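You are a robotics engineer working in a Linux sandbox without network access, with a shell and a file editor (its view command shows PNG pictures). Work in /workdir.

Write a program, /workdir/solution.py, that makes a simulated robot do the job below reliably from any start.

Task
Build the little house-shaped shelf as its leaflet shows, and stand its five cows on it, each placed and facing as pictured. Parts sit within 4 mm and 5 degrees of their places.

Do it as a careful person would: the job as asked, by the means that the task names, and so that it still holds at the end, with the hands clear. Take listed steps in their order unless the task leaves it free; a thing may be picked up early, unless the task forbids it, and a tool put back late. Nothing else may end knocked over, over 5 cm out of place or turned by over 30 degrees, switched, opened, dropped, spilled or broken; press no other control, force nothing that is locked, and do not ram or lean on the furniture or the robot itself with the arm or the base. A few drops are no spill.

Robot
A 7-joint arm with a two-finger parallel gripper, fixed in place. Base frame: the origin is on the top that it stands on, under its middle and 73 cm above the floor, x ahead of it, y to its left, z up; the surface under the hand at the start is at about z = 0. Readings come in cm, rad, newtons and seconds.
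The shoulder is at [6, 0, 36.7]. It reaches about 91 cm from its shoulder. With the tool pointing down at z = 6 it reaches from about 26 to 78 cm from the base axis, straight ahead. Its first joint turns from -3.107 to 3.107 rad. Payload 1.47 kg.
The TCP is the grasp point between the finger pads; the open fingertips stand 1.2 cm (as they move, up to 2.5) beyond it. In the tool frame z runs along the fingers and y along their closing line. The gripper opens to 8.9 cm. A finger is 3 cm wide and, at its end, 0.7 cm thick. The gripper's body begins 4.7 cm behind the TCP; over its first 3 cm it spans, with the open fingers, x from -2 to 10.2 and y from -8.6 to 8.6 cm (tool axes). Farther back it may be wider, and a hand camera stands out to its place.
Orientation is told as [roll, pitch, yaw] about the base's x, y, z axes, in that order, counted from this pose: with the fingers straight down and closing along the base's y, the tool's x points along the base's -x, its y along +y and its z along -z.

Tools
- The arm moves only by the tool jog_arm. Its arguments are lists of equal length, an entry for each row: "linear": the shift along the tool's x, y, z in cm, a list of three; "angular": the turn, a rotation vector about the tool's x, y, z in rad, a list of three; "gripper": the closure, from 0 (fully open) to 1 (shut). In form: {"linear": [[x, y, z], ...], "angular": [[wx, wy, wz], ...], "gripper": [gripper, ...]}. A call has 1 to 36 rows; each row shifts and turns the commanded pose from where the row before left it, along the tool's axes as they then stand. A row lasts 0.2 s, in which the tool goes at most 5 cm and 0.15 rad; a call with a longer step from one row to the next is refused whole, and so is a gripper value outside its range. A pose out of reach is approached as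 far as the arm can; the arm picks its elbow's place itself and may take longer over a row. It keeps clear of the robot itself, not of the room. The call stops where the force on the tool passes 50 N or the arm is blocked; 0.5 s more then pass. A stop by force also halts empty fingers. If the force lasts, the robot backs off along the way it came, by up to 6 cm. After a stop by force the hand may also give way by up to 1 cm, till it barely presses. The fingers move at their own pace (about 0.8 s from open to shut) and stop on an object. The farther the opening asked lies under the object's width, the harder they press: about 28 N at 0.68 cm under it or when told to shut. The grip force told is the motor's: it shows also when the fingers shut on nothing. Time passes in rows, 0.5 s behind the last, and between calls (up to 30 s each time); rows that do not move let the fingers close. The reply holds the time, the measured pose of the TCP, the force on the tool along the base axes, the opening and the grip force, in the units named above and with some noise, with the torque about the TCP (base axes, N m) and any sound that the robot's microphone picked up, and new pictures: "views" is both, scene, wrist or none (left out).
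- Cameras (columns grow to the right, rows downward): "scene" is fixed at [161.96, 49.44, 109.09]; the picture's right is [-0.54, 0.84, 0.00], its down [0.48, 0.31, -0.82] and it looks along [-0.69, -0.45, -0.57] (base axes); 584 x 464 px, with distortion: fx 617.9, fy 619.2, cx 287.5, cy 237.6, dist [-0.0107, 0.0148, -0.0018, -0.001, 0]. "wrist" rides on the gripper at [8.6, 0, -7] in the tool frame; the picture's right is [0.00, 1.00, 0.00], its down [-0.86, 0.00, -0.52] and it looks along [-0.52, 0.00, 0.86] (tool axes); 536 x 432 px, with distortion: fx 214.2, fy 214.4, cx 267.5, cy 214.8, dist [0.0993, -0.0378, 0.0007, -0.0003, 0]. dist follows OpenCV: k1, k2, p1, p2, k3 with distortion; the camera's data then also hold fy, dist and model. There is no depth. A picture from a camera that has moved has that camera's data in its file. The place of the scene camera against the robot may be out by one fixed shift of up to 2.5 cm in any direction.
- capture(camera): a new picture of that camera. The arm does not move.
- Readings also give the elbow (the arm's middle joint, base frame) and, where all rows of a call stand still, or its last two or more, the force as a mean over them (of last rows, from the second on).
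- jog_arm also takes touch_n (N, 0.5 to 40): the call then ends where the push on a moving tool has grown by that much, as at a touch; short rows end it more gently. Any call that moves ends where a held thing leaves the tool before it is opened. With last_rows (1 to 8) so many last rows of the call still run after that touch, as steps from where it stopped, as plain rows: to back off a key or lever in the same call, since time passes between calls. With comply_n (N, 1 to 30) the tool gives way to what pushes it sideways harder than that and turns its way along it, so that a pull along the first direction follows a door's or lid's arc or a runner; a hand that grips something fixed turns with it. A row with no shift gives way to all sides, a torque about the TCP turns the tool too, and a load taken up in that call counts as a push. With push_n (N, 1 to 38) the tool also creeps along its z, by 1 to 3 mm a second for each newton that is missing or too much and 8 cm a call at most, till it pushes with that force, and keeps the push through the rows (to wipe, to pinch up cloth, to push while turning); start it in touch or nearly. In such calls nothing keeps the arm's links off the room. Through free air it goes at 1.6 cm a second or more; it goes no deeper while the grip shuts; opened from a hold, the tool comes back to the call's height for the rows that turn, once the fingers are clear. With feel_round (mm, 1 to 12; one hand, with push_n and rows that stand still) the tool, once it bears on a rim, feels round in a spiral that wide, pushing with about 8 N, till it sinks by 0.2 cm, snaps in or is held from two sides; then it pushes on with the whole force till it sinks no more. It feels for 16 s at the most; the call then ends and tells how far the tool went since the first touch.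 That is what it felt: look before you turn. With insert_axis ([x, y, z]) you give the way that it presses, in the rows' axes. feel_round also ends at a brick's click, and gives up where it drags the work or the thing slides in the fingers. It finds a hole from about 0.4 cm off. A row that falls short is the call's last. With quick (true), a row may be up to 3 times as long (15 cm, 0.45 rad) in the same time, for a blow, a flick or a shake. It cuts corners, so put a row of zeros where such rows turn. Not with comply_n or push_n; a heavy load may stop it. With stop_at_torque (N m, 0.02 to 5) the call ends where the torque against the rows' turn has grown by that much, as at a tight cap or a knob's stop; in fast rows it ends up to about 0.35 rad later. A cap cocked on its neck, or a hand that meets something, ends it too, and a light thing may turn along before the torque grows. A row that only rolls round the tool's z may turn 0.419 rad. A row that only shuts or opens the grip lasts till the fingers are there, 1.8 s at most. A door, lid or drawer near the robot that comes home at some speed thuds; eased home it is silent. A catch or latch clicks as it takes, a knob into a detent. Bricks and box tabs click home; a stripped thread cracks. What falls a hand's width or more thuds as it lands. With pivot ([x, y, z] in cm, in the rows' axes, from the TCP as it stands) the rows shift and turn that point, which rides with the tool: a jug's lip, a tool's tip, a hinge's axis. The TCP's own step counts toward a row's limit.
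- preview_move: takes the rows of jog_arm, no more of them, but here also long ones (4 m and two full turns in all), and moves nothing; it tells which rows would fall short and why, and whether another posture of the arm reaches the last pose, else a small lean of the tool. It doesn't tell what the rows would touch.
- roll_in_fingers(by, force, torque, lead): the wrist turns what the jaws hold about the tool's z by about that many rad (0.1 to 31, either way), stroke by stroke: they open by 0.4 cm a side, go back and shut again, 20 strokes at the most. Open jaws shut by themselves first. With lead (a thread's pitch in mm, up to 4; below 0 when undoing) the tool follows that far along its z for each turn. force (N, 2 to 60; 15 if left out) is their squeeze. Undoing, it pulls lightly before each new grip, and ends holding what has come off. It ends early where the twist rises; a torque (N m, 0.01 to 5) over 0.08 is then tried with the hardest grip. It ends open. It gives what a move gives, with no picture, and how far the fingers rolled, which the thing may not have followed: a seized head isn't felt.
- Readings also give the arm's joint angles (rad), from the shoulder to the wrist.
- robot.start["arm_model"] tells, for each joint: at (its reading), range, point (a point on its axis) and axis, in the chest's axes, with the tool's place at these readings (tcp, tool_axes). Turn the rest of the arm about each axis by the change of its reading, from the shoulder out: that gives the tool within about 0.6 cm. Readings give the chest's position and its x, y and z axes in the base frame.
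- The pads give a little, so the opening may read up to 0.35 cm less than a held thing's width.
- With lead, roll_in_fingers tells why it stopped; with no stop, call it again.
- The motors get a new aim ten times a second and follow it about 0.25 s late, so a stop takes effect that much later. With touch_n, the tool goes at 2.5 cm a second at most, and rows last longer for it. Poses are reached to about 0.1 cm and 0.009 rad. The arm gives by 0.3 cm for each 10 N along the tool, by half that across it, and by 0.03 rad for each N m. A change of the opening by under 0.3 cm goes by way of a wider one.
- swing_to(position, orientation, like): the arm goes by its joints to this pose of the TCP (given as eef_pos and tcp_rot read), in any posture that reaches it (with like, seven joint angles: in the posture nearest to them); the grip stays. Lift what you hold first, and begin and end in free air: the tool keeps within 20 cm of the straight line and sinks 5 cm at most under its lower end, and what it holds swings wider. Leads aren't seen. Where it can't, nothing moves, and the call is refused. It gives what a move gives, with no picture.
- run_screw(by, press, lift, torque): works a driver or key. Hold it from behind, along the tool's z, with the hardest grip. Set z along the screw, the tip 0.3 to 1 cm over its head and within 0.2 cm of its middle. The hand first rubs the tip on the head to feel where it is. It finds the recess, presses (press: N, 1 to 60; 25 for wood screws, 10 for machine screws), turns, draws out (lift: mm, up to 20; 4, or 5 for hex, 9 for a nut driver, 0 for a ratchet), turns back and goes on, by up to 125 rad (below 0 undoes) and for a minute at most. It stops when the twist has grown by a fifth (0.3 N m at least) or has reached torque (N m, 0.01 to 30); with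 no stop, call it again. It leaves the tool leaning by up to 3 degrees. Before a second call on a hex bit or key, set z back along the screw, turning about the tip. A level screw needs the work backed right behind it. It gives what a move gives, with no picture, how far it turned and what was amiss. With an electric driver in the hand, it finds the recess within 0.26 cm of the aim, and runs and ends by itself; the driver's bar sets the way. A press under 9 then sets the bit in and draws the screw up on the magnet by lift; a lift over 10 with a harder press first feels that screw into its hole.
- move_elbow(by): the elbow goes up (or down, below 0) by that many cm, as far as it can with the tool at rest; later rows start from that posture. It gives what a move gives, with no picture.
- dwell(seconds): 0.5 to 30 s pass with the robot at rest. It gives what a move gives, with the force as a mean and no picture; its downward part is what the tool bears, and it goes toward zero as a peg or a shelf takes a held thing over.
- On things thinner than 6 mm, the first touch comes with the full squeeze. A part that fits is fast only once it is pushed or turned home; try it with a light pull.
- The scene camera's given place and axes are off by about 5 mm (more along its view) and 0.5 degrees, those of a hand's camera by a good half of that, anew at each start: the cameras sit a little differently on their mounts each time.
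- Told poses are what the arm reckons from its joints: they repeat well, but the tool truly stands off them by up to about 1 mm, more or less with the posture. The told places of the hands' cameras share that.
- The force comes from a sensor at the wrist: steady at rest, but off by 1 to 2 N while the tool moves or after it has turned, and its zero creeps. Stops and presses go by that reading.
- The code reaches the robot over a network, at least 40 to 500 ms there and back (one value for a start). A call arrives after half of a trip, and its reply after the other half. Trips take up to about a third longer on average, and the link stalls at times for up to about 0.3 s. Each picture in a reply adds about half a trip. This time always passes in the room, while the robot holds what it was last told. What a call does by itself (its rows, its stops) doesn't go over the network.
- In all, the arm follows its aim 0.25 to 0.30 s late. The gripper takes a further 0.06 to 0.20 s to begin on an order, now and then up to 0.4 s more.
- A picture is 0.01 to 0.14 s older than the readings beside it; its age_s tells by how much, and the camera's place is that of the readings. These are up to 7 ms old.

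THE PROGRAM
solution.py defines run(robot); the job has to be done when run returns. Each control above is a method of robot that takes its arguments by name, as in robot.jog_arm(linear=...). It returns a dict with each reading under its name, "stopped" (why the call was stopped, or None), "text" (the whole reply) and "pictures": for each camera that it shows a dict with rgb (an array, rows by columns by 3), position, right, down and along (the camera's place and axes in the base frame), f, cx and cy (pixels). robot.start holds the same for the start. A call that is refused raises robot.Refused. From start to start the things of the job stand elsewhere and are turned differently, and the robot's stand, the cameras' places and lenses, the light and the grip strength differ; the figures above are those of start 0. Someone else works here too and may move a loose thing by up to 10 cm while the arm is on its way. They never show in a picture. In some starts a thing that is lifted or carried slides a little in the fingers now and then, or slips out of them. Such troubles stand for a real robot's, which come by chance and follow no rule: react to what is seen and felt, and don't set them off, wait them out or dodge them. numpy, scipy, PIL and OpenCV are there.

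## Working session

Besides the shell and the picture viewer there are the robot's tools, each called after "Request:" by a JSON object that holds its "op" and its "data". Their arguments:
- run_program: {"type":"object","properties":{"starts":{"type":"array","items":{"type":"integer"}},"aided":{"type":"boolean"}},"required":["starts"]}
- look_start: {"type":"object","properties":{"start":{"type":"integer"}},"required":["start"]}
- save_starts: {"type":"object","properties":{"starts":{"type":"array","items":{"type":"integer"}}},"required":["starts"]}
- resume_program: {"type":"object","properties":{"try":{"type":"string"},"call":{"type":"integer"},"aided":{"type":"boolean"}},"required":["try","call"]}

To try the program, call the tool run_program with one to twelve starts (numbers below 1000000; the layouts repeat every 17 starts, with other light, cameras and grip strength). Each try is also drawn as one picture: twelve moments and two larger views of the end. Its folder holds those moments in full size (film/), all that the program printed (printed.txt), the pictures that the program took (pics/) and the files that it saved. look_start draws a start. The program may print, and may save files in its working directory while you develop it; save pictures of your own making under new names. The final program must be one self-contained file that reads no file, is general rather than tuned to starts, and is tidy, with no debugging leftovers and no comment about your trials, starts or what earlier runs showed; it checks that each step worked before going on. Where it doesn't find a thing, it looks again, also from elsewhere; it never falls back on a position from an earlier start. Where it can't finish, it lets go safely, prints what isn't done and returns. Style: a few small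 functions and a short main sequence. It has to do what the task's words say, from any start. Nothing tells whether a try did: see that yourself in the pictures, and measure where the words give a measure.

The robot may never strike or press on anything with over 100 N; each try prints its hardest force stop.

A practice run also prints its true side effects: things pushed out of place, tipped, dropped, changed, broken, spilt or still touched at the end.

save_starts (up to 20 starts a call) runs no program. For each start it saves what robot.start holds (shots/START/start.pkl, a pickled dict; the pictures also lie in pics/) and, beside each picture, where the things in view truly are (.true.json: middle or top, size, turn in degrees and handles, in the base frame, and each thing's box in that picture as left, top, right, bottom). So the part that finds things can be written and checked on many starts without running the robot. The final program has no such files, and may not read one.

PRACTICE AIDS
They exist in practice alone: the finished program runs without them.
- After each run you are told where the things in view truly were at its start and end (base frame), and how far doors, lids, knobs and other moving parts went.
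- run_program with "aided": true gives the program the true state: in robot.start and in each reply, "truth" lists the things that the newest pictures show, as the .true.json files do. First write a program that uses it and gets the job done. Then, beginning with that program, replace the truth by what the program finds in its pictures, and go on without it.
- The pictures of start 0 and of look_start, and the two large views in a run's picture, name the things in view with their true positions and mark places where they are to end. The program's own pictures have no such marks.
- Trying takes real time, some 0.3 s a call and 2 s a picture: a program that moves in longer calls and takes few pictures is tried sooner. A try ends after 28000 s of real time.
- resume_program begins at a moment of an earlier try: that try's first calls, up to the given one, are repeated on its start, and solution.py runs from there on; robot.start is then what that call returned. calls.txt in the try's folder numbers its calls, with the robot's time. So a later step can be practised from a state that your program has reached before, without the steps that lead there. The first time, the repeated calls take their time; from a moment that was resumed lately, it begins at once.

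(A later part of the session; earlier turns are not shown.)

```bash
cd /workdir && cat src/d_bench.py src/d_plan.py
```

```text
# ---------------------------------------------------------------- the work table

CELL = 0.2
SURE = 0.45
SLAT_FOOT, SLAT_TIP = pose(-8), pose(8)


class Part:
    """A thing on the table. Once it is mounted, home is its pose on the plinth."""

    def __init__(self, kind):
        self.kind, self.place, self.home, self.astray = kind, None, None, False

    @property
    def points(self):
        return apply(self.place, self.kind.skin)


def cells(points):
    return tuple(np.moveaxis(np.clip(np.int32(points[..., :2] / CELL + 600), 0, 1199), -1, 0))


def height_map(points, margin):
    """How high some points stand over each cell of the table, widened by the margin and raised by a bit less."""
    heights = np.zeros((1200, 1200), np.float32)
    np.maximum.at(heights, cells(points), np.float32(points[:, 2] + margin - 0.45))
    return cv2.dilate(heights, cv2.getStructuringElement(cv2.MORPH_ELLIPSE, (2 * round(margin / CELL) + 1,) * 2))


def above(heights, place, body):
    """Whether all points of a body at that place stay above the height map."""
    return all((points[:, 2] > heights[cells(points)]).all() for points in (apply(place, body[::stride]) for stride in (37, 1)))


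def way_out(tool, height):
    """The shift that raises the tool by that height without moving it across its pads."""
    way = (0, 0, 1) - tool[2, 1] * tool[:3, 1]
    return pose(*way * height / max(way[2], 0.3))


def outward(point):
    """The direction, in degrees, from the shoulder to a point."""
    return np.degrees(np.arctan2(point[1], point[0] - 6))


class Bench:
    """Keeps track of where the parts are, and moves the hand among them."""

    def __init__(self, robot):
        self.arm, self.mount = Arm(robot), np.zeros(6)
        self.parts = [Part(kind) for kind in (PLINTH, LEAFLET, ROOF, SIDE, SIDE, TOP, SHELF, SLAT, SLAT, SLAT,
                                              YELLOW, PINK, BROWN, WHITE, BLACK)]
        self.plinth, self.leaflet = self.parts[:2]
        self.fixtures, self.racks, self.bare = skin(ROBOT_STAND, 0.4), [], None
        self.held, self.grasp, self.in_hand, self.escape = None, None, None, pose()

    def others(self, *left_out):
        return [part for part in self.parts if part.place is not None and part not in (self.held, *left_out)]

    def house(self):
        return [part for part in self.parts if part.home is not None]

    def loose(self):
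        return [part for part in self.others(self.plinth, self.leaflet) if part.home is None]

    def undone(self):
        return [step for step in STEPS if not any(part.home is step.homes[0] for part in self.parts)]

    def move(self, part, place):
        """Notes a part's new place. Boards that look alike from both faces count as face up."""
        part.place = place @ OVER if part.kind in (SLAT, SHELF, TOP) and place[2, 2] < 0 else place
        for member in self.house() if part is self.plinth else ():
            member.place = place @ member.home

    def is_home(self, part, tolerance):
        """Counts the part as mounted if it is that close to where a step wants it. A slat is judged by its foot."""
        spot = SLAT_FOOT if part.kind is SLAT else pose()
        for step in self.undone():
            if step.kind is part.kind and any(near(self.plinth.place @ home @ spot, part.place @ spot, tolerance, 4.2) for home in step.homes):
                part.place, part.home, part.astray = self.plinth.place @ step.homes[0], step.homes[0], False
        return part.home is not None

    def heights(self, margin, left_out=()):
        return height_map(np.vstack([self.fixtures] + [part.points for part in self.others(*left_out)]), margin)

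    def can_reach(self, tools, openings, heights):
        """Which poses of the tool are clear of everything and in reach, also from a little above."""
        tools, openings = np.array(tools), np.broadcast_to(openings, len(tools))
        good = np.array([tool[2, 2] < 0.2 and above(heights, tool, hand) and above(heights, way_out(tool, 4) @ tool, hand[::3])
                         for tool, hand in zip(tools, map(hand_skin, openings))], bool)
        if good.any():
            postures, reached = self.arm.solve(tools[good])
            clear = [above(heights, wrist, FOREARM) for wrist in self.arm.wrists(postures)]
            good[good] = reached & clear & self.arm.solve(up(4, tools[good]), postures)[1]
        return good

    def free_way(self, goal, hand):
        """Two postures, over the tool and over the goal, that are no higher than the things in between demand.

        If possible there is room for a held part to pivot in the fingers.
        """
        arm, lifts = self.arm, np.array([pose(z=z) for z in range(40)])
        rise, fall = arm.solve(lifts @ arm.aim, arm.joints)[0], arm.solve(lifts @ goal, arm.solve([goal])[0][0])[0]
        for margin, pivots in ((2.2, (0, 20, -20)), (0.6, [0])):
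            heights = np.maximum(self.heights(margin), 20 if self.plinth.astray else 1.5)
            body = np.vstack([hand] + [apply(pose(pitch=pivot) @ self.in_hand, self.held.kind.skin[::9]) for pivot in pivots if self.held])
            for level in range(0, 56, 2):
                i, j = np.int32(np.clip([level - arm.aim[2, 3], level - goal[2, 3]], 0, 39))
                postures = np.linspace(rise[i], fall[j], 60)
                if all(above(heights, tool, body) and above(heights, wrist, FOREARM)
                       for tool, wrist in zip(arm.forward(postures)[0], arm.wrists(postures))):
                    return postures[[0, -1]]
        raise Setback("there is no free way for the hand")

    def travel_over(self, goal, opening=None):
        """Goes up and across to above the goal."""
        arm, self.escape = self.arm, pose()
        postures = self.free_way(goal, np.vstack([hand_skin(arm.opening), hand_skin(opening or arm.opening)])[::3])
        start = arm.forward(postures)[0][0]
        if not near(arm.aim, start, 0.5, 2) and arm.line(start, 0.7):
            raise Setback(arm.reply["stopped"])
        if opening:
            arm.open(opening)
        arm.swing(*postures)

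    def travel(self, goal, opening=None):
        self.travel_over(goal, opening)
        self.arm.go(goal)

    def view(self):
        arm = self.arm
        arm.rows([arm.aim], views="wrist")
        view = View(arm.reply["pictures"]["wrist"], self.mount)
        view.robot = view.silhouette(hand_solids(arm.opening)[:8], arm.tool, 4) | view.silhouette(ROBOT_STAND[:1], pose(), 2)
        view.robot[355:] = True
        return view

    def look_from(self, tools):
        """A picture from the first of these poses of the tool that the hand gets to."""
        for tool in compress(tools, self.can_reach(tools, self.arm.opening, self.heights(2.8))):
            with suppress(Setback):
                self.travel(tool)
                return self.view()
        raise Setback("there is no place to look from")

    def look_at(self, point, distance, bearing, leans):
        """A picture of a point from about that far. The hand leans toward the bearing, and the camera is on its other side."""
        return self.look_from([pose(*point, bearing + turn, lean) @ pose(z=distance + back) @ DOWN
                               for back, turn, lean in product((0, 6, 14, 25), (0, 25, -25, 60, -60, 120, -120), leans)])

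    def look_at_house(self, point, distance, *slants):
        """Pictures of a point in the house. A slant tells how far the hand is turned from the front, and how far it leans that way."""
        front = np.degrees(np.arctan2(*-self.plinth.place[1::-1, 1]))
        return [self.look_at(apply(self.plinth.place, [point])[0], distance, front + side, (lean, lean - 10, lean + 10)) for side, lean in slants]

    def overview(self, middle):
        """Pictures of the whole table around a point, from high above."""
        return [self.look_from([pose(6, yaw=outward(middle) + turn) @ pose(reach, 0, 41, 180, 26) @ DOWN for reach in (42, 36)])
                for turn in (-50, -20, 10, 40)]

    def sights(self, views, *parts):
        """Pairs each view with how far it sees past the other parts. It sees nothing where they look alike."""
        result = []
        for view in views:
            limit = np.float32(~view.robot) * FAR
            for other in set(self.parts) - set(parts):
                if other.place is not None:
                    depths = view.depths(other.kind, self.arm.tool @ self.in_hand if other is self.held else other.place)
                    alike = other.kind.colours == parts[0].kind.colours or other.kind.is_cow and parts[0].kind.is_cow
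                    limit = np.minimum(limit, depths * (depths == FAR) if alike else depths)
            result.append((view, limit))
        return result

    def quarry(self, part, views):
        """A part's shape and the sights to fit it to. The plinth and the green boards on it are seen as one."""
        frame = [member for member in self.house() if part is self.plinth and member.kind.colours == PLINTH.colours]
        solids = PLINTH.solids + [apply(member.home, solid) for member in frame for solid in member.kind.solids]
        kind = Kind("house", PLINTH.colours, solids, PLINTH.rests, cuts=PLINTH.cuts[min(len(frame), 2):]) if frame else part.kind
        return kind, self.sights(views, part, *frame)

    def find(self, part, views, middle, radius, fallen=False):
        """Searches the views for a part, notes its place and tells whether it is there. A fallen part may lie on other things."""
        kind, sights = self.quarry(part, views)
        match, known = best(search(kind, sights, middle, radius, fallen)), [part.place] * (part.place is not None)
        if fallen:
            guesses = [*free_guesses(kind, sights, middle, radius), *known] + [match.place] * (match.place is not None)
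            other = best(refine(kind, guess, sights, FREE) for guess in guesses)
            match = other if merit(other) > merit(match) + 0.08 else match
        found = match.quality > SURE and (kind is not TOP or match.cuts >= 0)
        if known and not fallen:
            unmoved = refine(kind, part.place, sights)
            if merit(unmoved) > min(merit(match) - 0.05, SURE if kind.is_cow else 0.7) or not found:
                match, found = unmoved, unmoved.quality > 0.6 * SURE
        if found and match.in_view > 0.3:
            self.move(part, match.place)
            part.astray = False
            return True
        return False

    def check(self, part, views):
        """Fits a part that should lie close to its noted place."""
        return refine(part.kind, part.place, self.sights(views, part))

    def inspect(self, part, views):
        """Fits a part that should sit in the house. A slat may lean in its slot."""
        sights = self.sights(views, part)
        if part.kind is not SLAT:
            return refine(part.kind, part.place, sights, SEATED)
        foot = part.place @ SLAT_FOOT
        return best(refine(SLAT, foot @ pose(pitch=lean) @ SLAT_TIP, sights, (0.2, 0.05, 0.02, 0.005, 0.05, 0.02), foot) for lean in (0, 2, -2))

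    def follow_plinth(self, views):
        """The house slides easily, so each picture of it updates its place. Tells whether that worked."""
        plinth, (kind, sights) = self.plinth, self.quarry(self.plinth, views)
        match = refine(kind, plinth.place, sights, (0.1, 0.1, 0.001, 0.001, 0.001, 0.01), spans=(4, 2, 2))
        if match.quality < 0.85 and match.in_view > 0.15:
            other = best(refine(kind, plinth.place @ pose(x, y), sights) for x, y in product((-0.7, 0, 0.7), (-0.7, 0, 0.7, 1.4)))
            match = other if other.quality > max(SURE, match.quality + 0.12) and other.in_view > 0.15 else match
        if match.quality > SURE:
            self.move(plinth, match.place)
        followed = match.quality > SURE or match.in_view < 0.15
        plinth.astray = not followed and match.quality < 0.6 * SURE
        return followed

    def notice_changes(self, view):
        """Follows the loose parts near the hand that the view shows to have moved."""
        for part in self.loose():
            if near(part.place, self.arm.tool, 25, 181):
                match = self.check(part, [view])
                if match.quality < SURE / 2 and match.in_view > 0.5:
                    self.find(part, [view], part.place[:3, 3], 12)

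    def seek(self, part, middle, views=()):
        """Looks for a part from three sides of a point, and moves on to what looks most like it till it is found."""
        tried, seen = [], []
        while middle is not None and len(tried) < 5:
            close = [self.look_at(middle, 16, outward(middle) + side, (-8, 5, 20, 35)) for side in (70, 180, -70)]
            if self.find(part, [*close, *views], middle, 10, part is not self.plinth):
                return
            tried.append(middle)
            seen += close + (self.overview(tried[0]) if len(tried) == 2 else [])
            hint = best(match for match in search(*self.quarry(part, seen), tried[0], 25 * min(len(tried), 3), True)
                        if norm(match.place[:3, 3] - tried, axis=1).min() > 5 and norm(match.place[:3, 3]) < 95).place
            middle = None if hint is None else hint[:3, 3]
        raise Setback(f"the {part.kind.name} is nowhere to be seen")

    def take_stock(self):
        """Checks the house from the front, and finds the parts that have gone astray. Returns the slats that lean."""
        views, leaning = self.look_at_house((0, 0, 9), 18, (160, -35), (200, -25)), []
        if not self.follow_plinth(views) and not self.find(self.plinth, views, self.plinth.place[:3, 3], 20):
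            self.seek(self.plinth, self.plinth.place[:3, 3], views)
        for part in self.house():
            match = self.inspect(part, views)
            if match.in_view > 0.4 and not (match.quality > SURE / 2 and near(match.place, part.place, 0.6, 10)):
                part.home, part.astray = None, True
            elif part.kind is SLAT and match.in_view > 0.3 and not near(match.place @ SLAT_TIP, part.place @ SLAT_TIP, 0.45, 5):
                leaning.append(part)
        for part in self.loose():
            if part.astray:
                self.seek(part, part.place[:3, 3], views)
                self.is_home(part, 0.3)
        return leaning


def kit_middle(robot):
    """Where the fixed camera shows the green parts."""
    scene = View(robot.start["pictures"]["scene"], np.zeros(6))
    ground = np.array(box(range(-85, 86), range(-85, 86), [1]))
    green = ground[(sample(scene.coloured(PLINTH.colours), scene.project(ground)) > 0.9) & (norm(ground, axis=1) < 85)]
    return np.median(green, axis=0) if len(green) > 50 else np.array(robot.start["eef_pos"])


def bare_table(bench, views):
    """Points of the table, between the robot and the kit's outermost parts, where no foreign thing lies."""
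    frame = bench.leaflet.place
    kit = apply(inv(frame), np.vstack([part.points for part in bench.loose()]))
    front = min(kit[:, 0].min(), inv(frame)[0, 3])
    points = apply(frame, box(np.arange(front, kit[:, 0].max()), np.arange(kit[:, 1].min(), kit[:, 1].max()), [0]))
    foreign = Kind("foreign thing", {"roof": 1, "blue": 1, "black": 1, "green": 1}, [], [])
    return points[colour_share(foreign, points, bench.sights(views, Part(foreign))) < 0.5, :2]


def survey(bench):
    """Finds the plinth, calibrates the hand camera on it, and finds everything else."""
    arm, plinth, leaflet, middle = bench.arm, bench.plinth, bench.leaflet, kit_middle(bench.arm.robot)
    arm.line(up(41 - arm.aim[2, 3], arm.aim), 3)
    views = bench.overview(middle)
    leaflet.place = best(search(*bench.quarry(leaflet, views), middle, 50)).place
    if leaflet.place is None:
        raise Setback("the leaflet is nowhere to be seen")
    bench.fixtures = np.vstack([bench.fixtures, apply(leaflet.place, skin(WALL, 0.5))])
    sights = bench.sights(views, plinth)
    if (guess := best(search(PLINTH, sights, middle, 50))).quality > SURE / 3:
        refine(PLINTH, guess.place, sights, calibrate=True)
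    if not bench.find(plinth, views, middle, 50):
        bench.seek(plinth, middle)
    for side, distance, lean in ((80, 18, 35), (160, 14, 0), (230, 14, 30), (310, 18, 5)):
        views.append(bench.look_at(plinth.place[:3, 3], distance, outward(middle) + side, (lean, 15)))
    sights = bench.sights(views, plinth)
    plinth.place = refine(PLINTH, plinth.place, sights, calibrate=True).place
    plinth.place = best(refine(PLINTH, plinth.place @ pose(yaw=yaw), sights) for yaw in (0, 180)).place
    for part in bench.parts[2:]:
        if not bench.find(part, views, plinth.place[:3, 3], 60):
            bench.seek(part, plinth.place[:3, 3])
    bench.racks = [(part.kind, part.place) for part in bench.parts if part.kind in (SIDE, SLAT)]
    bench.bare = cKDTree(bare_table(bench, views[:4]))


# ---------------------------------------------------------------- planning

PLAY_AT_PICKING, PLAY_AT_RELEASE = 1.2, 0.5
ROOMY, TIGHT = 1.2, 0.4

# Where the hand has too little room, a cow is let go tilted on two hooves. It turns a little as it rights itself.
COW_TILTS = [pose(0, -0.5 * sign, -1.92, -1.8 * sign, roll=13 * sign) @ pose(0, 0.56 * sign, 1.92) for sign in (0, 1, -1)]

Approach = namedtuple("Approach", "grasp risk blockers")
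Move = namedtuple("Move", "action part grasp goal")


def gap(some, others):
    """How far apart two sets of points are, seen from above."""
    return cKDTree(some[::5, :2]).query(others[::5, :2], distance_upper_bound=5)[0].min()


def room_in_house(bench, tool, width):
    """How far the opened hand, at this pose in the plinth's frame, stays from what is built so far."""
    house = np.vstack([PLINTH.skin] + [apply(member.home, member.kind.skin) for member in bench.house()])
    return room(tool, width + PLAY_AT_RELEASE, house)


def ways_to_mount(bench, step):
    """For each grasp with which the hand fits into the house as it now stands, the home to take the part to."""
    ways = [(grasp, home) for grasp, home in product(step.kind.firm, step.homes[0] @ COW_TILTS if step.kind.is_cow else step.homes)
            if room_in_house(bench, home @ grasp.tool, grasp.width) > step.fit.room]
    heights = bench.heights(1, [bench.plinth, *bench.house()])
    for shift in (pose(), pose(*step.fit.lead_in)):
        tools = [bench.plinth.place @ shift @ home @ grasp.tool for grasp, home in ways]
        ways = list(compress(ways, bench.can_reach(tools, 6, heights)))
    return dict(reversed(ways))


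def takes(bench, options, places, heights, play=PLAY_AT_PICKING):
    """For each of these grasps and each place of a part, whether the hand gets there with its camera high enough to see."""
    tools = np.reshape([place @ grasp.tool for grasp, place in product(options, places)], (-1, 4, 4))
    good = bench.can_reach(tools, np.repeat([grasp.width + play for grasp in options], len(places)), heights) & (tools[:, 2, 0] > -0.45)
    return good.reshape(len(options), len(places))


def parking_places(bench, part, rests=None):
    """Free places on the battens and on the table where a part can be put down, the best first."""
    places = [place @ pose(yaw=yaw) for (kind, place), yaw in product(bench.racks, (0, 180))
              if kind is part.kind and all(gap(apply(place, kind.skin), other.points) > 0.8 for other in bench.others(part))]
    taken = [other.points for other in bench.others(part)] + [apply(place, kind.skin) for kind, place in bench.racks]
    taken = cKDTree(np.vstack([bench.fixtures, *taken])[::3, :2])
    spots = np.array([spot for spot in bench.bare.data[::7] if 26 < norm(spot) < 74])
    spots = spots[np.argsort(0.05 * norm(spots - part.place[:2, 3], axis=1) - np.minimum(taken.query(spots)[0], 12))]
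    spots = np.delete(spots, cKDTree(spots).query_pairs(2, output_type="ndarray")[:, 1], axis=0)

    def is_free(place):
        points = apply(place, part.kind.skin[::20])[:, :2]
        return bench.bare.query(points)[0].max() < 1.5 and taken.query(points, distance_upper_bound=3)[0].min() > 2.2

    for rest in rests or part.kind.rests:
        if apply(rest, part.kind.skin)[:, 2].min() < 0.5:
            places += islice(filter(is_free, (pose(*spot, 0, yaw) @ rest for spot, yaw in product(spots[:60], range(0, 360, 30)))), 200)
    return places


def parking_move(bench, part, options, places):
    """A move that takes the part, with one of the grasps, to the first of the places that the hand gets to; or None."""
    for margin in (ROOMY, TIGHT):
        heights = bench.heights(margin, [part])
        for grasp in options:
            for place in compress(places, takes(bench, [grasp], places, heights, PLAY_AT_RELEASE)[0]):
                return Move(put_aside, part, grasp, place)
    return None


def tipping_move(bench, part, options):
    """A move that sets the part on open table, as near to lying as one of the grasps allows; or None."""
    for share in (0.2, 0.4, 0.6, 1):
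        turns = [Rotation.align_vectors([rest[2, :3]], [part.place[2, :3]])[0].as_rotvec() for rest in part.kind.rests]
        tipped = [rest @ screw([0, 0, 0, *share * turn]) for rest, turn in zip(part.kind.rests, turns)]
        rests = [up(-apply(rest, part.kind.skin)[:, 2].min(), rest) for rest in tipped]
        if move := parking_move(bench, part, options, parking_places(bench, part, rests)):
            return move
    return None


def approaches(bench, part):
    """For each grasp that only loose parts could hinder: the grasp, its risk, and the parts in its way."""
    loose = [other for other in bench.loose() if other is not part and near(part.place, other.place, 35, 181)]
    maps = {other: height_map(other.points, TIGHT) for other in loose}
    on_top = [other for other in loose if other.place[2, 3] > part.place[2, 3] and gap(part.points, other.points) < 0.05]
    roomy = bench.heights(ROOMY, [part])
    for grasp in compress(part.kind.grasps, takes(bench, part.kind.grasps, [part.place], bench.heights(TIGHT, bench.loose()))):
        tool, hand = part.place @ grasp.tool, hand_skin(grasp.width + PLAY_AT_PICKING)
        blockers = [other for other in loose if other in on_top or not above(maps[other], tool, hand)]
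        yield Approach(grasp, grasp.doubt + 0.4 * (not above(roomy, tool, hand)) + len(blockers), blockers)


def clear_away(bench, part, hand, failed, depth=2):
    """A move that helps to get a part out of the way of the hand, given as points; or None."""
    hand = hand[hand[:, 2] < part.points[:, 2].max() + 2]
    places = [place for place in parking_places(bench, part) if gap(hand, apply(place, part.kind.probes)) > 4]
    for grasp, _, blockers in sorted(approaches(bench, part), key=lambda way: way.risk + 0.5 * int(failed[way.grasp]))[:12]:
        move = parking_move(bench, part, [grasp], places)
        if move and blockers:
            move = depth and clear_away(bench, blockers[0], np.vstack([hand, hand_at(part, grasp)]), failed, depth - 1)
        if move:
            return move
    return None


def dragging_move(bench, part):
    """A move that draws a lying part, under the shut fingertips, toward open table and into easy reach; or None."""
    heights, tops = bench.heights(TIGHT, [part]), height_map(part.points, 0.45)
    others = np.vstack([bench.fixtures] + [other.points for other in bench.others(part)])
    others = cKDTree(others[::3, :2])

    def trouble(shift):
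        points = apply(shift @ part.place, part.kind.probes)[:, :2]
        return (np.maximum(0, 3 - others.query(points)[0]) ** 2 + 0.2 * np.maximum(0, abs(norm(points, axis=1) - 50) - 15)).mean()

    shifts = sorted((pose(*apply(pose(yaw=yaw), [(length, 0, 0)])[0]) for yaw, length in product(range(0, 360, 20), (4, 8))), key=trouble)
    spots = [(*spot[:2], tops[cells(spot)]) for spot in apply(part.place, box((0, 3, -3, 6, -6), (0, 1.5, -1.5), [0]))]
    for shift, spot in product(shifts[:6], [spot for spot in spots if 0 < spot[2] < 6]):
        tools = [pose(*spot, outward(spot) + 180 + side) @ grasp.tool
                 for lean, side in product((0, 30, 50), (0, 45, -45, 90, -90)) for grasp in grasps(0, [(0, 0.1)], [lean])]
        for tool in compress(tools, bench.can_reach(tools, 0, heights) & bench.can_reach(shift @ tools, 0, heights)):
            return Move(drag, part, Grasp(inv(part.place) @ tool, 0, 0), shift @ part.place)
    return None


def hand_at(part, grasp):
    return apply(part.place @ grasp.tool, hand_skin(grasp.width))


def correcting_move(bench, step, part, failed):
    """A move that takes a part again which is nearly in its place, or partly pushed in; or None."""
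    local = inv(bench.plinth.place) @ part.place
    for home in step.homes:
        *across, along = (local - home)[:3, 3] @ step.fit.axes[:3, :3]
        if norm(across) < 1.5 and abs(along) < step.fit.depth + 0.5 and near(home, local, 9, 20):
            options = [grasp for grasp in (part.kind.grasps if part.kind.is_cow else part.kind.firm)
                       if failed[grasp] < 2 and grasp.doubt < 0.3
                       and all(room_in_house(bench, place @ grasp.tool, grasp.width) > 0.15 for place in (local, home))]
            for grasp in compress(options, takes(bench, options, [part.place], bench.heights(1, [part, bench.plinth, *bench.house()]))):
                return Move(correct, part, grasp, home)
    return None


def plan(bench, step, failed):
    """The next move toward a step. What lies loose on the plinth is seen to first."""
    parts = [part for part in bench.loose() if part.kind is step.kind]
    for part in bench.loose():
        if gap(part.points, bench.plinth.points) < 0.2:
            if part in parts:
                return correcting_move(bench, step, part, failed) or fetching_move(bench, step, [part], failed)
            if move := clear_away(bench, part, bench.plinth.points, failed):
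                return move
    return fetching_move(bench, step, parts, failed)


def fetching_move(bench, step, parts, failed):
    """A move with which one of the parts goes home, or to where it is easier to take, or one in its way is put aside."""
    ways = ways_to_mount(bench, step)

    @cache
    def handy_places(part, stops):
        """Where to put the part down, so that it gets home with so many stops on the way."""
        places, heights, onward = parking_places(bench, part), bench.heights(ROOMY, [part]), list(ways)
        if stops > 1:
            onward = takes(bench, part.kind.grasps, handy_places(part, 1)[:30], heights, PLAY_AT_RELEASE).any(axis=1)
            onward = list(compress(part.kind.grasps, onward))
        return list(compress(places, takes(bench, [grasp for grasp in onward if failed[grasp] < 2], places, heights).any(axis=0)))

    options = [(risk + 0.9 * stops + 0.5 * int(failed[grasp]) + 1e-4 * step.kind.grasps.index(grasp), part, grasp, blockers, stops)
               for part in parts for grasp, risk, blockers in approaches(bench, part) for stops in ((0,) if grasp in ways else (1, 2))]
    for _, part, grasp, blockers, stops in sorted(options, key=lambda option: option[0]):
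        move = parking_move(bench, part, [grasp], handy_places(part, stops)) if stops else Move(mount, part, grasp, ways[grasp])
        if move and blockers:
            move = clear_away(bench, blockers[0], hand_at(part, grasp), failed)
        if move:
            return move
    for part in parts if ways else ():
        free = [way.grasp for way in sorted(approaches(bench, part), key=lambda way: way.risk + 0.5 * int(failed[way.grasp])) if not way.blockers]
        if move := tipping_move(bench, part, free[:10]) or dragging_move(bench, part):
            return move
    raise Setback(f"the hand cannot get at the {step.kind.name}")
```

```bash
cd /workdir && cat src/a_geom.py src/b_arm.py
```

```text
"""Builds the house-shaped cow shelf in the order of its leaflet.

Parts are found by fitting their shapes to the hand camera's pictures. Lengths are in cm and
poses are 4 x 4 matrices. In the plinth's frame x is to the right, y to the back and z up.
"""
from collections import Counter, namedtuple
from contextlib import suppress
from functools import cache, cached_property
from itertools import compress, islice, product

import cv2
import numpy as np
from numpy.linalg import inv, norm
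from scipy.ndimage import gaussian_filter, map_coordinates, maximum_filter1d
from scipy.optimize import least_squares
from scipy.spatial import ConvexHull, cKDTree
from scipy.spatial.transform import Rotation


class Setback(Exception):
    """A step did not go as planned."""


class Mishap(Setback):
    """A part slipped or was moved; the same plan may work the next time."""


# ---------------------------------------------------------------- geometry

def pose(x=0, y=0, z=0, yaw=0, pitch=0, roll=0):
    return screw([x, y, z, *Rotation.from_euler("ZYX", [yaw, pitch, roll], degrees=True).as_rotvec()])


def screw(six):
    """The pose made of a shift and a rotation vector."""
    result = np.eye(4)
    result[:3, 3], result[:3, :3] = six[:3], Rotation.from_rotvec(six[3:6]).as_matrix()
    return result


def offset(a, b):
    """The shift and the rotation vector that lead from pose a to pose b, in a's axes."""
    step = inv(a) @ b
    return step[..., :3, 3], Rotation.from_matrix(step[..., :3, :3]).as_rotvec()


def near(a, b, cm, degrees):
    shift, turn = offset(a, b)
    return norm(shift) < cm and norm(turn) < np.radians(degrees)


def up(height, place):
    return pose(z=height) @ place


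def apply(poses, points):
    return np.asarray(points) @ poses[..., :3, :3].swapaxes(-1, -2) + poses[..., None, :3, 3]


def box(xs, ys, zs):
    return list(product(xs, ys, zs))


def both(value):
    return -value, value


def prism(half_width, *profile):
    return [(x, y, z) for x, z in profile for y in both(half_width)]


def capsule(*spheres):
    rays = np.array([ray for ray in product(range(-2, 3), repeat=3) if 2 in np.abs(ray)])
    return np.vstack([middle + radius * rays / norm(rays, axis=1)[:, None] for *middle, radius in spheres])


def mirrored(solids, signs):
    return solids + [np.multiply(solid, signs) for solid in solids]


def skin(solids, spacing):
    """Points all over the surface of some convex solids."""
    points = []
    for hull in map(ConvexHull, solids):
        for corners in hull.points[hull.simplices]:
            n = int(norm(np.ptp(corners, axis=0)) / spacing) + 1
            i, j = np.triu_indices(n + 1)
            points.append(np.c_[i, j - i, n - j] @ corners / n)
    points = np.vstack([*solids, *points])
    return points[np.unique(np.round(points / spacing), axis=0, return_index=True)[1]]


# ---------------------------------------------------------------- the hand and the kit

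DOWN = pose(pitch=180)
OVER = pose(roll=180)
HAND_CAMERA = 8.6, 0, -7
ROBOT_STAND = [box(both(14), (-10.5, 24), (9, 10)), box((-13, -8), (17.5, 22.5), (99, 100))]
FOREARM = skin([capsule((0, 0.3, 0, 3.9), (0, -6, 0, 3.9), (0, -6, -8, 3.9), (0, 0, -24, 4.5))], 0.8)


def fingertip(opening):
    """How far the fingers reach beyond the TCP."""
    return np.sqrt(5.7 ** 2 - (opening / 2 - 0.83) ** 2) - 3.2


def hand_solids(opening):
    y, z = opening / 2, fingertip(opening)
    finger = [box(both(1.55), (y, y + 0.7), (z - 4.2, z - 0.2)) + box(both(1.35), (y, y + 0.7), [z]),
              box(both(0.8), (y, y + 1.5), (z - 4.7, z - 1.05)),
              box(both(1.45), (y + 0.65, y + 1.6), (z - 5.3, z - 4.2)) + box(both(1.9), (0.8, 1.8), [-7.9]),
              box(both(1), [y + 1.8], [z - 4.6]) + box(both(1), (1, 5.3), [-10])
              + box(both(1), [5.55 + 0.76 * y], (-3.55 - 0.76 * y, -4.5 - 0.76 * y))]
    body = [box(both(2.2), both(3.8), [-4.7]) + box(both(3.75), both(4), [-15.5]),
            box(both(4), both(4), (-24, -15.5)), box((-5.6, -3), both(2), (-12.4, -8.65))]
    camera = [prism(1.25, (8, -8.2), (10.2, -7), (11.3, -8.9), (9.2, -10.2)),
              prism(0.5, (3.3, -12.6), (8.4, -9.1), (9, -9.9), (3.9, -13.4))]
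    return mirrored(finger, (1, -1, 1)) + body + camera


@cache
def hand_skin(opening):
    return skin(hand_solids(opening), 0.5)


@cache
def hand_faces(opening):
    return [ConvexHull(solid).equations for solid in hand_solids(opening)]


def room(tool, opening, points):
    """How far the hand stays from some points."""
    points = apply(inv(tool), points).T
    return min((faces[:, :3] @ points + faces[:, 3:]).max(axis=0).min() for faces in hand_faces(opening))


class Grasp:
    """The tool's pose in a part's frame, the part's width between the pads, and how doubtful the hold is."""

    def __init__(self, tool, width, doubt):
        self.tool, self.width, self.doubt = tool, width, doubt


def grasps(width, spots, leans, rolls=(0,), frame=np.eye(4), turns=(0, 180), doubt=0):
    """Ways to pinch a part along the frame's y, the best first.

    The pads' lowest corner lies at a spot (x, z). The hand leans toward +x and rolls toward -y.
    At turn 0 the camera is on the side of -x.
    """
    return [Grasp(frame @ pose(roll=roll) @ pose(x, 0, z, pitch=lean) @ pose(-1.55 * np.sign(lean), 0, fingertip(width), turn) @ DOWN,
                  width, doubt + abs(roll) / 50) for turn, (x, z), lean, roll in product(turns, spots, leans, rolls)]


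def board_grasps(xs, end, width, thickness, faces=(np.eye(4),)):
    """Ways to shift a board, however it lies: across a face at these xs, from an end, or by a long edge."""
    spots, result = [(x, 0.1 - thickness / 2) for x in xs], []
    for face in faces:
        result += grasps(width, spots, (0, 30, -30, 55, -55), frame=face)
        result += grasps(width, [(x, thickness / 2 - 0.35) for x in xs], (0, 15, -15), frame=face, doubt=0.5)
        for roll in (10, 20, 32):
            result += grasps(width, [(x, 0.25 - thickness / 2 - width * roll / 120) for x in xs], (0, 25, -25), both(roll), face)
    for sign in (1, -1):
        result += grasps(width, [(0.9, -1.6), (-0.9, -1.6)], (15, -15), frame=pose(sign * end, pitch=sign * 90), doubt=0.3)
        result += grasps(thickness, [(0, -2.4)], [0], frame=pose(sign * end, pitch=sign * 90) @ pose(yaw=90), doubt=0.3)
        result += grasps(thickness, [(x, -1.4) for x in xs], (0, 30, -30), frame=pose(0, sign * width / 2, roll=-sign * 90))
    return result


class Kind:
    """A sort of part: its shape, how it may rest, the grasps to mount it and those to shift it."""

    def __init__(self, name, colours, solids, rests, firm=(), rough=(), cuts=()):
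        self.name, self.colours, self.solids, self.rests = name, colours, solids, rests
        self.is_cow = name.endswith("cow")
        self.firm, self.rough, self.cuts = firm, rough, cuts

    @cached_property
    def skin(self):
        return skin(self.solids, 0.25)

    @cached_property
    def probes(self):
        return np.random.default_rng(0).choice(self.skin, 120, replace=False)

    @cached_property
    def faces(self):
        return [ConvexHull(solid).equations for solid in self.solids]

    @cached_property
    def grasps(self):
        """The firm grasps, and the rough ones in which nothing but the pads meets the part."""
        return self.firm + [grasp for grasp in self.rough if room(grasp.tool, grasp.width + 1, self.skin[::2]) > 0.1
                            and room(grasp.tool, grasp.width - 0.8, self.skin[::2]) < -0.1]


def cow(colour, *patches):
    head = 1.39, 0, 1.39, 0.89
    legs = [capsule((hoof, 0.56, -1.95, 0.47), (hip, 0.43, -0.57, 0.6)) for hoof, hip in ((-1.64, -1.75), (0.89, 0.58))]
    solids = [capsule((-1.52, 0, -0.08, 1.03), (0.48, 0, -0.06, 0.96)), capsule((0.5, 0, 0.1, 0.7), head),
              capsule(head, (2.15, 0, 1.03, 0.54)), capsule(*[(1.4, y, 1.82, 0.15) for y in both(1.23)])]
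    nose_to_rump = [Grasp(pose(0.1, 0, 0.47, pitch=-13) @ pose(yaw=90 + skew, pitch=angle)
                          @ pose(side * (1.55 - depth), 0, fingertip(5.3) - depth, turn) @ DOWN, 5.3, 0.6 + abs(skew) / 50)
                    for skew, depth, angles in ((0, 0.72, range(-180, 180, 5)), (23, 0.95, both(55)), (-23, 0.95, both(55)))
                    for angle, side, turn in product(angles, (1, -1), (0, 180))]
    return Kind(colour + " cow", dict.fromkeys(("pink", *patches), 0.15) | {colour: 1}, solids + mirrored(legs, (1, -1, 1)),
                [pose(z=2.39)] + [pose(z=z, pitch=pitch, roll=sign * roll) for z, pitch, roll in ((1.2, -3, 86), (1.5, -17, 128)) for sign in (1, -1)],
                grasps(2, [(-0.6, -2)], [0]) + grasps(2, [(-0.45, -2)], [18]) + grasps(2, [(-0.65, -1.4), (-0.6, -1.25)], [27]) + grasps(2, [(-0.8, -1.2)], [32]),
                grasps(2, [(-1.8, -1.9)], (-20, -40))
                + [grasp for spot, leans in (((-0.6, -1.3), (0, 24)), ((-1.2, -1.1), [36]), ((-1.9, -1.3), (-10, -25, -40)))
                   for grasp in grasps(2, [spot], leans, (12, -12, 20, -20), doubt=0.2)] + nose_to_rump
                + grasps(2, [(-0.8, -0.5), (-1.6, 0.6)], (0, -20, 20), (0, 15, -15, 28, -28), OVER, doubt=0.4)
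                + [grasp for roll in both(90) for grasp in grasps(3.4, [(-1.4, -1)], (0, 30, -30), frame=pose(z=-0.72, roll=roll), doubt=0.5)])


PLINTH = Kind("plinth", {"green": 1}, [box(both(11), both(4.7), (0, 2.2))], [pose()],
              cuts=[box((x - 0.54, x + 0.54), (-2.54, 1.54), [2.2]) for x in both(8.8)]
              + [box((x - 1.84, x + 1.84), (2.61, 3.29), [2.2]) for x in (-5.2, 0, 5.2)])
SIDE = Kind("side board", {"green": 1},
            [box((-7.2, 6.6), both(2.8), (-0.7, 0.1)), box((-7.2, -0.85), both(2.8), both(0.7)),
             box((0.23, 6.6), both(2.8), both(0.7)),
             box((-8.68, -7.2), both(2), both(0.5)) + box([-8.8], both(1.88), both(0.38)),
             box((6.6, 8.5), both(1.1), both(0.5)) + box([8.8], both(0.8), both(0.2))],
            [pose(z=z, roll=roll) for roll in (0, 180) for z in (0.7, 1.7)],
            [grasp for frame in (pose(), OVER)
             for grasp in grasps(5.6, [(2, -0.62), (5.3, -0.62)], (45, 55, 35, 25), frame=frame, turns=[0])],
            board_grasps((-3, 2.5, -6, 5.5), 6.6, 5.6, 1.4, (pose(), OVER))
            + grasps(4, [(-9, -0.4)], [0], doubt=0.3) + grasps(2.2, [(8.4, -0.45)], [0], doubt=0.3),
            cuts=[box((-0.85, 0.23), both(2.8), [0.7])])
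SLAT = Kind("slat", {"slat": 1, "black": 0.1, "white": 0.1}, [box((-8.8, 7.2), both(1.8), both(0.3)) + box([8.8], [0], both(0.3))],
            [pose(z=0.3), pose(z=1.3)],
            grasps(3.6, [(1.8, -0.7), (5.7, -0.7)], (45, 35, 55, 66), turns=[0])
            + grasps(3.6, [(1.8, -0.33), (5.7, -0.33)], (45, 35, 55), turns=[0], doubt=0.6),
            board_grasps((-0.5, 4, -4.5, -8), 8.5, 3.6, 0.6))
SHELF = Kind("shelf board", {"green": 1},
             [box(both(8.65), both(2.55), both(0.5)) + box(both(8.4), both(2.82), both(0.35))], [pose(z=0.5)],
             grasps(5.6, [(0, -0.4)], (0, 12, -12, 25, -25)),
             board_grasps((0, 4, -4, 7, -7), 8.6, 5.6, 1))
TOP = Kind("top board", {"green": 1}, [box(both(10.4), both(2.8), both(0.5))], [pose(z=0.5)],
           grasps(5.6, [(2.6, -0.45), (-2.6, -0.45)], (42, -42)) + grasps(5.6, [(9, -0.4), (-9, -0.4)], [0]),
           board_grasps((0, 4, -4, 8, -8), 10.4, 5.6, 1),
           cuts=[box((x - 0.57, x + 0.57), both(1.16), [0.5]) for x in both(8.8)])
ROOF = Kind("roof", {"roof": 1},
            mirrored([prism(2.8, (0, 11.2), (0, 10), (11.5, 0.25), (12.1, 0.95)), box((7.5, 10.4), both(2.8), (0, 1.2))], (-1, 1, 1)),
            [pose(), pose(0, 5.6, 2.8, roll=90), pose(-4, 0, 8.55, pitch=139.7)],
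            grasps(5.6, [(0, 8.2)], (0, 20, -20, 40, -40)),
            grasps(5.6, [(6, 3.5), (-6, 3.5)], (0, 30, -30))
            + [grasp for x, slope in ((4.5, -139.7), (-4.5, -40.3))
               for grasp in grasps(0.92, [(0, -0.2)], (45, 55, 35), frame=pose(x, 0, 6.8, pitch=slope, roll=-90))]
            + [grasp for pitch in (60, -60, 100, -100) for grasp in grasps(5.6, [(0, -2.6)], (0, 20, -20), frame=pose(z=10.6, pitch=pitch), doubt=0.3)])
BLACK, WHITE = cow("black", "white", "slat"), cow("white", "black", "slat")
PINK, BROWN, YELLOW = cow("pink", "brown"), cow("brown", "white"), cow("yellow")
LEAFLET = Kind("leaflet", {"white": 1, "slat": 0.5}, [prism(21, (-9.65, 0), (3.85, 26.5), (4, 26.4), (-9.4, 0))], [pose()])
WALL = [box((12, 16), both(60), (59, 60))]

Fit = namedtuple("Fit", "lead_in axes depth caught aim stride tries room")
Step = namedtuple("Step", "kind homes fit")


def step(kind, fit, x, y, z, yaws, pitch=0):
    """A part's place on the plinth, in each of the turns that look alike."""
    return Step(kind, [pose(x, y, z, yaw, pitch) for yaw in yaws], fit)


# How a part goes in: from the lead-in point, against the z of the axes, and so deep. It is caught in its
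# opening when only so much is left. The tries at the opening spread from the aim by the stride along x and y.
# Room is what the hand needs around it.
MORTISE = Fit((0, 0, 4.5), pose(), 1.6, 0.8, (0, 0), (0.12, 0.07), 16, 0.25)
SLOT = Fit((0, 1, 3), pose(), 1.6, 0.8, (0, 0), (0.03, 0.05), 30, 0.1)
GROOVES = Fit((0, 0, 8), pose(roll=90), 5.6, 4.8, (0, 0.06), (0.07, 0.1), 8, 1)
TENONS = Fit((0, 0, 3.5), pose(), 2.2, 1.3, (0, 0), (0.15, 0.15), 7, 0.1)
TENON_ENDS = Fit((0, 0, 2.5), pose(), 1.2, 0.45, (0, 0), (0.15, 0.15), 8, 0.25)
STANDING = Fit((0, 0, 1.5), pose(), 0, 2, (0, 0), (0, 0), 0, 0.27)

STEPS = [step(SIDE, MORTISE, -8.8, -0.5, 9.4, [180], -90), step(SIDE, MORTISE, 8.8, -0.5, 9.4, [0], -90),
         step(BLACK, STANDING, -4, -0.5, 4.59, [0]), step(PINK, STANDING, 4, -0.5, 4.59, [180]),
         step(SHELF, GROOVES, 0, -0.5, 9.1, [0, 180]),
         *[step(SLAT, SLOT, x, 2.95, 9.4, [90, -90], -90) for x in (-5.2, 5.2, 0)],
         step(BROWN, STANDING, -4, -0.5, 11.95, [0]), step(WHITE, STANDING, 4, -0.5, 11.95, [180]),
         step(TOP, TENONS, 0, -0.5, 16.5, [0, 180]),
         step(YELLOW, STANDING, 0, -0.5, 19.39, [0]),
         step(ROOF, TENON_ENDS, 0, -0.5, 17, [0, 180])]


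# ---------------------------------------------------------------- the arm

class Arm:
    """The robot's kinematics and its plain moves."""

    def __init__(self, robot):
        self.robot, self.reply, self.closure, self.held_width = robot, robot.start, 0.0, None
        self.model = {key: np.array(robot.start["arm_model"][key], float) for key in ("at", "range", "axis", "point")}
        self.model["axis"] /= norm(self.model["axis"], axis=1)[:, None]
        self.model["point"] += robot.start["chest position"]
        self.first = self.aim = self.tool

    @property
    def tool(self):
        return pose(*self.reply["eef_pos"], *np.degrees(self.reply["tcp_rot"])[::-1]) @ DOWN

    @property
    def joints(self):
        return np.array(self.reply["joint angles"])

    @property
    def opening(self):
        return round(self.reply["width"], 1)

    def forward(self, postures):
        """The tool's poses, and the joints' axes and places, for some postures."""
        moved, axes, points = np.tile(np.eye(4), (len(postures), 1, 1)), [], []
        for axis, point, angles in zip(self.model["axis"], self.model["point"], (postures - self.model["at"]).T):
            axes.append(moved[:, :3, :3] @ axis)
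            points.append(apply(moved, [point])[:, 0])
            moved[:, :3, :3] = moved[:, :3, :3] @ Rotation.from_rotvec(np.outer(angles, axis)).as_matrix()
            moved[:, :3, 3] = points[-1] - moved[:, :3, :3] @ point
        return moved @ self.first, np.stack(axes, 1), np.stack(points, 1)

    def wrists(self, postures):
        """The forearm's poses for some postures."""
        _, axes, points = self.forward(postures)
        return np.stack([np.cross(axes[:, 5], axes[:, 4]), axes[:, 5], axes[:, 4], points[:, 5]], axis=2)

    def solve(self, goals, seed=None):
        """Postures for some poses of the tool, near the seed or elbow-up, and which of them get there with ease."""
        goals = np.array(goals)
        low, high = self.model["range"].T + [[0.1], [-0.1]]
        low[1:4], high[2:4] = (-0.9, -1.15, 0.55), (1.15, 2.9)
        postures, keenness = np.tile([0, 0.3, 0, 1.6, 0, 1.2, 0], (len(goals), 1)), np.array([1, 1, 0.4, 1, 0.7, 1, 1])
        wrist = apply(goals, [(0, 0, -24)])[:, 0] - self.model["point"][0]
        postures[:, 0] = np.arctan2(wrist[:, 1], wrist[:, 0])
        if seed is not None:
            postures[:] = seed
        for turn in range(48 if seed is None else 24):
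            tools, axes, points = self.forward(postures)
            miss = np.c_[(goals - tools)[:, :3, 3] / 30, Rotation.from_matrix((goals @ inv(tools))[:, :3, :3]).as_rotvec()]
            if seed is None and turn in (0, 1, 2, 18):
                postures[:, 6] = (postures[:, 6] + (miss[:, 3:] * axes[:, 6]).sum(axis=1) + np.pi) % (2 * np.pi) - np.pi
                continue
            ease = np.where((postures == low) | (postures == high), 0.05, keenness)
            slopes = np.dstack([np.cross(axes, tools[:, None, :3, 3] - points) / 30, axes]) * ease[..., None]
            change = (slopes @ np.linalg.solve(slopes.swapaxes(1, 2) @ slopes + 0.002 * np.eye(6), miss[..., None]))[..., 0] * ease
            postures += change / np.maximum(1, abs(change).max(axis=1) / 0.3)[:, None]
            bounded = 6 if seed is None and turn < 18 else 7
            postures[:, :bounded] = np.clip(postures, low, high)[:, :bounded]
        return postures, abs(miss).max(axis=1) < 0.003

    def note(self, reply, aim):
        self.reply = reply
        self.aim = self.tool if reply["stopped"] or "out of reach" in reply["text"] else aim
        if self.held_width and ("left the tool" in (reply["stopped"] or "") or abs(self.opening - self.held_width) > 0.5):
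            self.held_width = None
            raise Mishap("the part slipped out of the fingers")

    def rows(self, poses, **options):
        """Goes through the poses, one a row. Returns why it stopped early, or None."""
        for first in range(0, len(poses), 36):
            batch = np.array([self.aim, *poses[first:first + 36]])
            shifts, turns = offset(batch[:-1], batch[1:])
            self.note(self.robot.jog_arm(linear=shifts.tolist(), angular=turns.tolist(),
                                         gripper=[self.closure] * len(shifts), **options), batch[-1])
            if self.reply["stopped"] or not near(self.aim, batch[-1], 1, 3):
                break
        return self.reply["stopped"]

    def swing(self, start, end):
        """Goes by the joints from one posture to another, in stages that keep it on that path."""
        stages = np.linspace(start, end, int(abs(end - start).max() / 1.2) + 2)
        for before, posture in zip(stages, stages[1:]):
            path = self.forward(np.linspace(before, posture, 30))[0]
            angles = Rotation.from_matrix((path[-1] @ inv(DOWN))[:3, :3]).as_euler("xyz")
            try:
                self.note(self.robot.swing_to(position=path[-1, :3, 3].tolist(), orientation=angles.tolist(), like=posture.tolist()), path[-1])
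            except self.robot.Refused:
                self.rows(path)
            if self.reply["stopped"]:
                raise Setback(self.reply["stopped"])

    def go(self, goal, pace=0.7, **options):
        """Goes straight to the goal through what should be free air. In longer rows the tool may stray from the line."""
        if not near(self.aim, goal, 0.01, 0.05) and self.line(goal, pace, **options) or not near(self.aim, goal, 1.2, 4):
            raise Setback(self.reply["stopped"] or "the arm falls short")

    def line(self, goal, pace, **options):
        """Goes straight to the goal at pace cm a row. Returns why it stopped early, or None."""
        six = np.r_[offset(self.aim, goal)]
        n = int(max(norm(six[:3]) / pace, norm(six[3:]) / 0.05)) + 1
        return self.rows([self.aim @ screw(six * (i + 1) / n) for i in range(n)], **options)

    def open(self, width):
        self.closure, self.held_width = float(np.clip(1 - width / 8.88, 0, 1)), None
        self.rows([self.aim] * 4)
```

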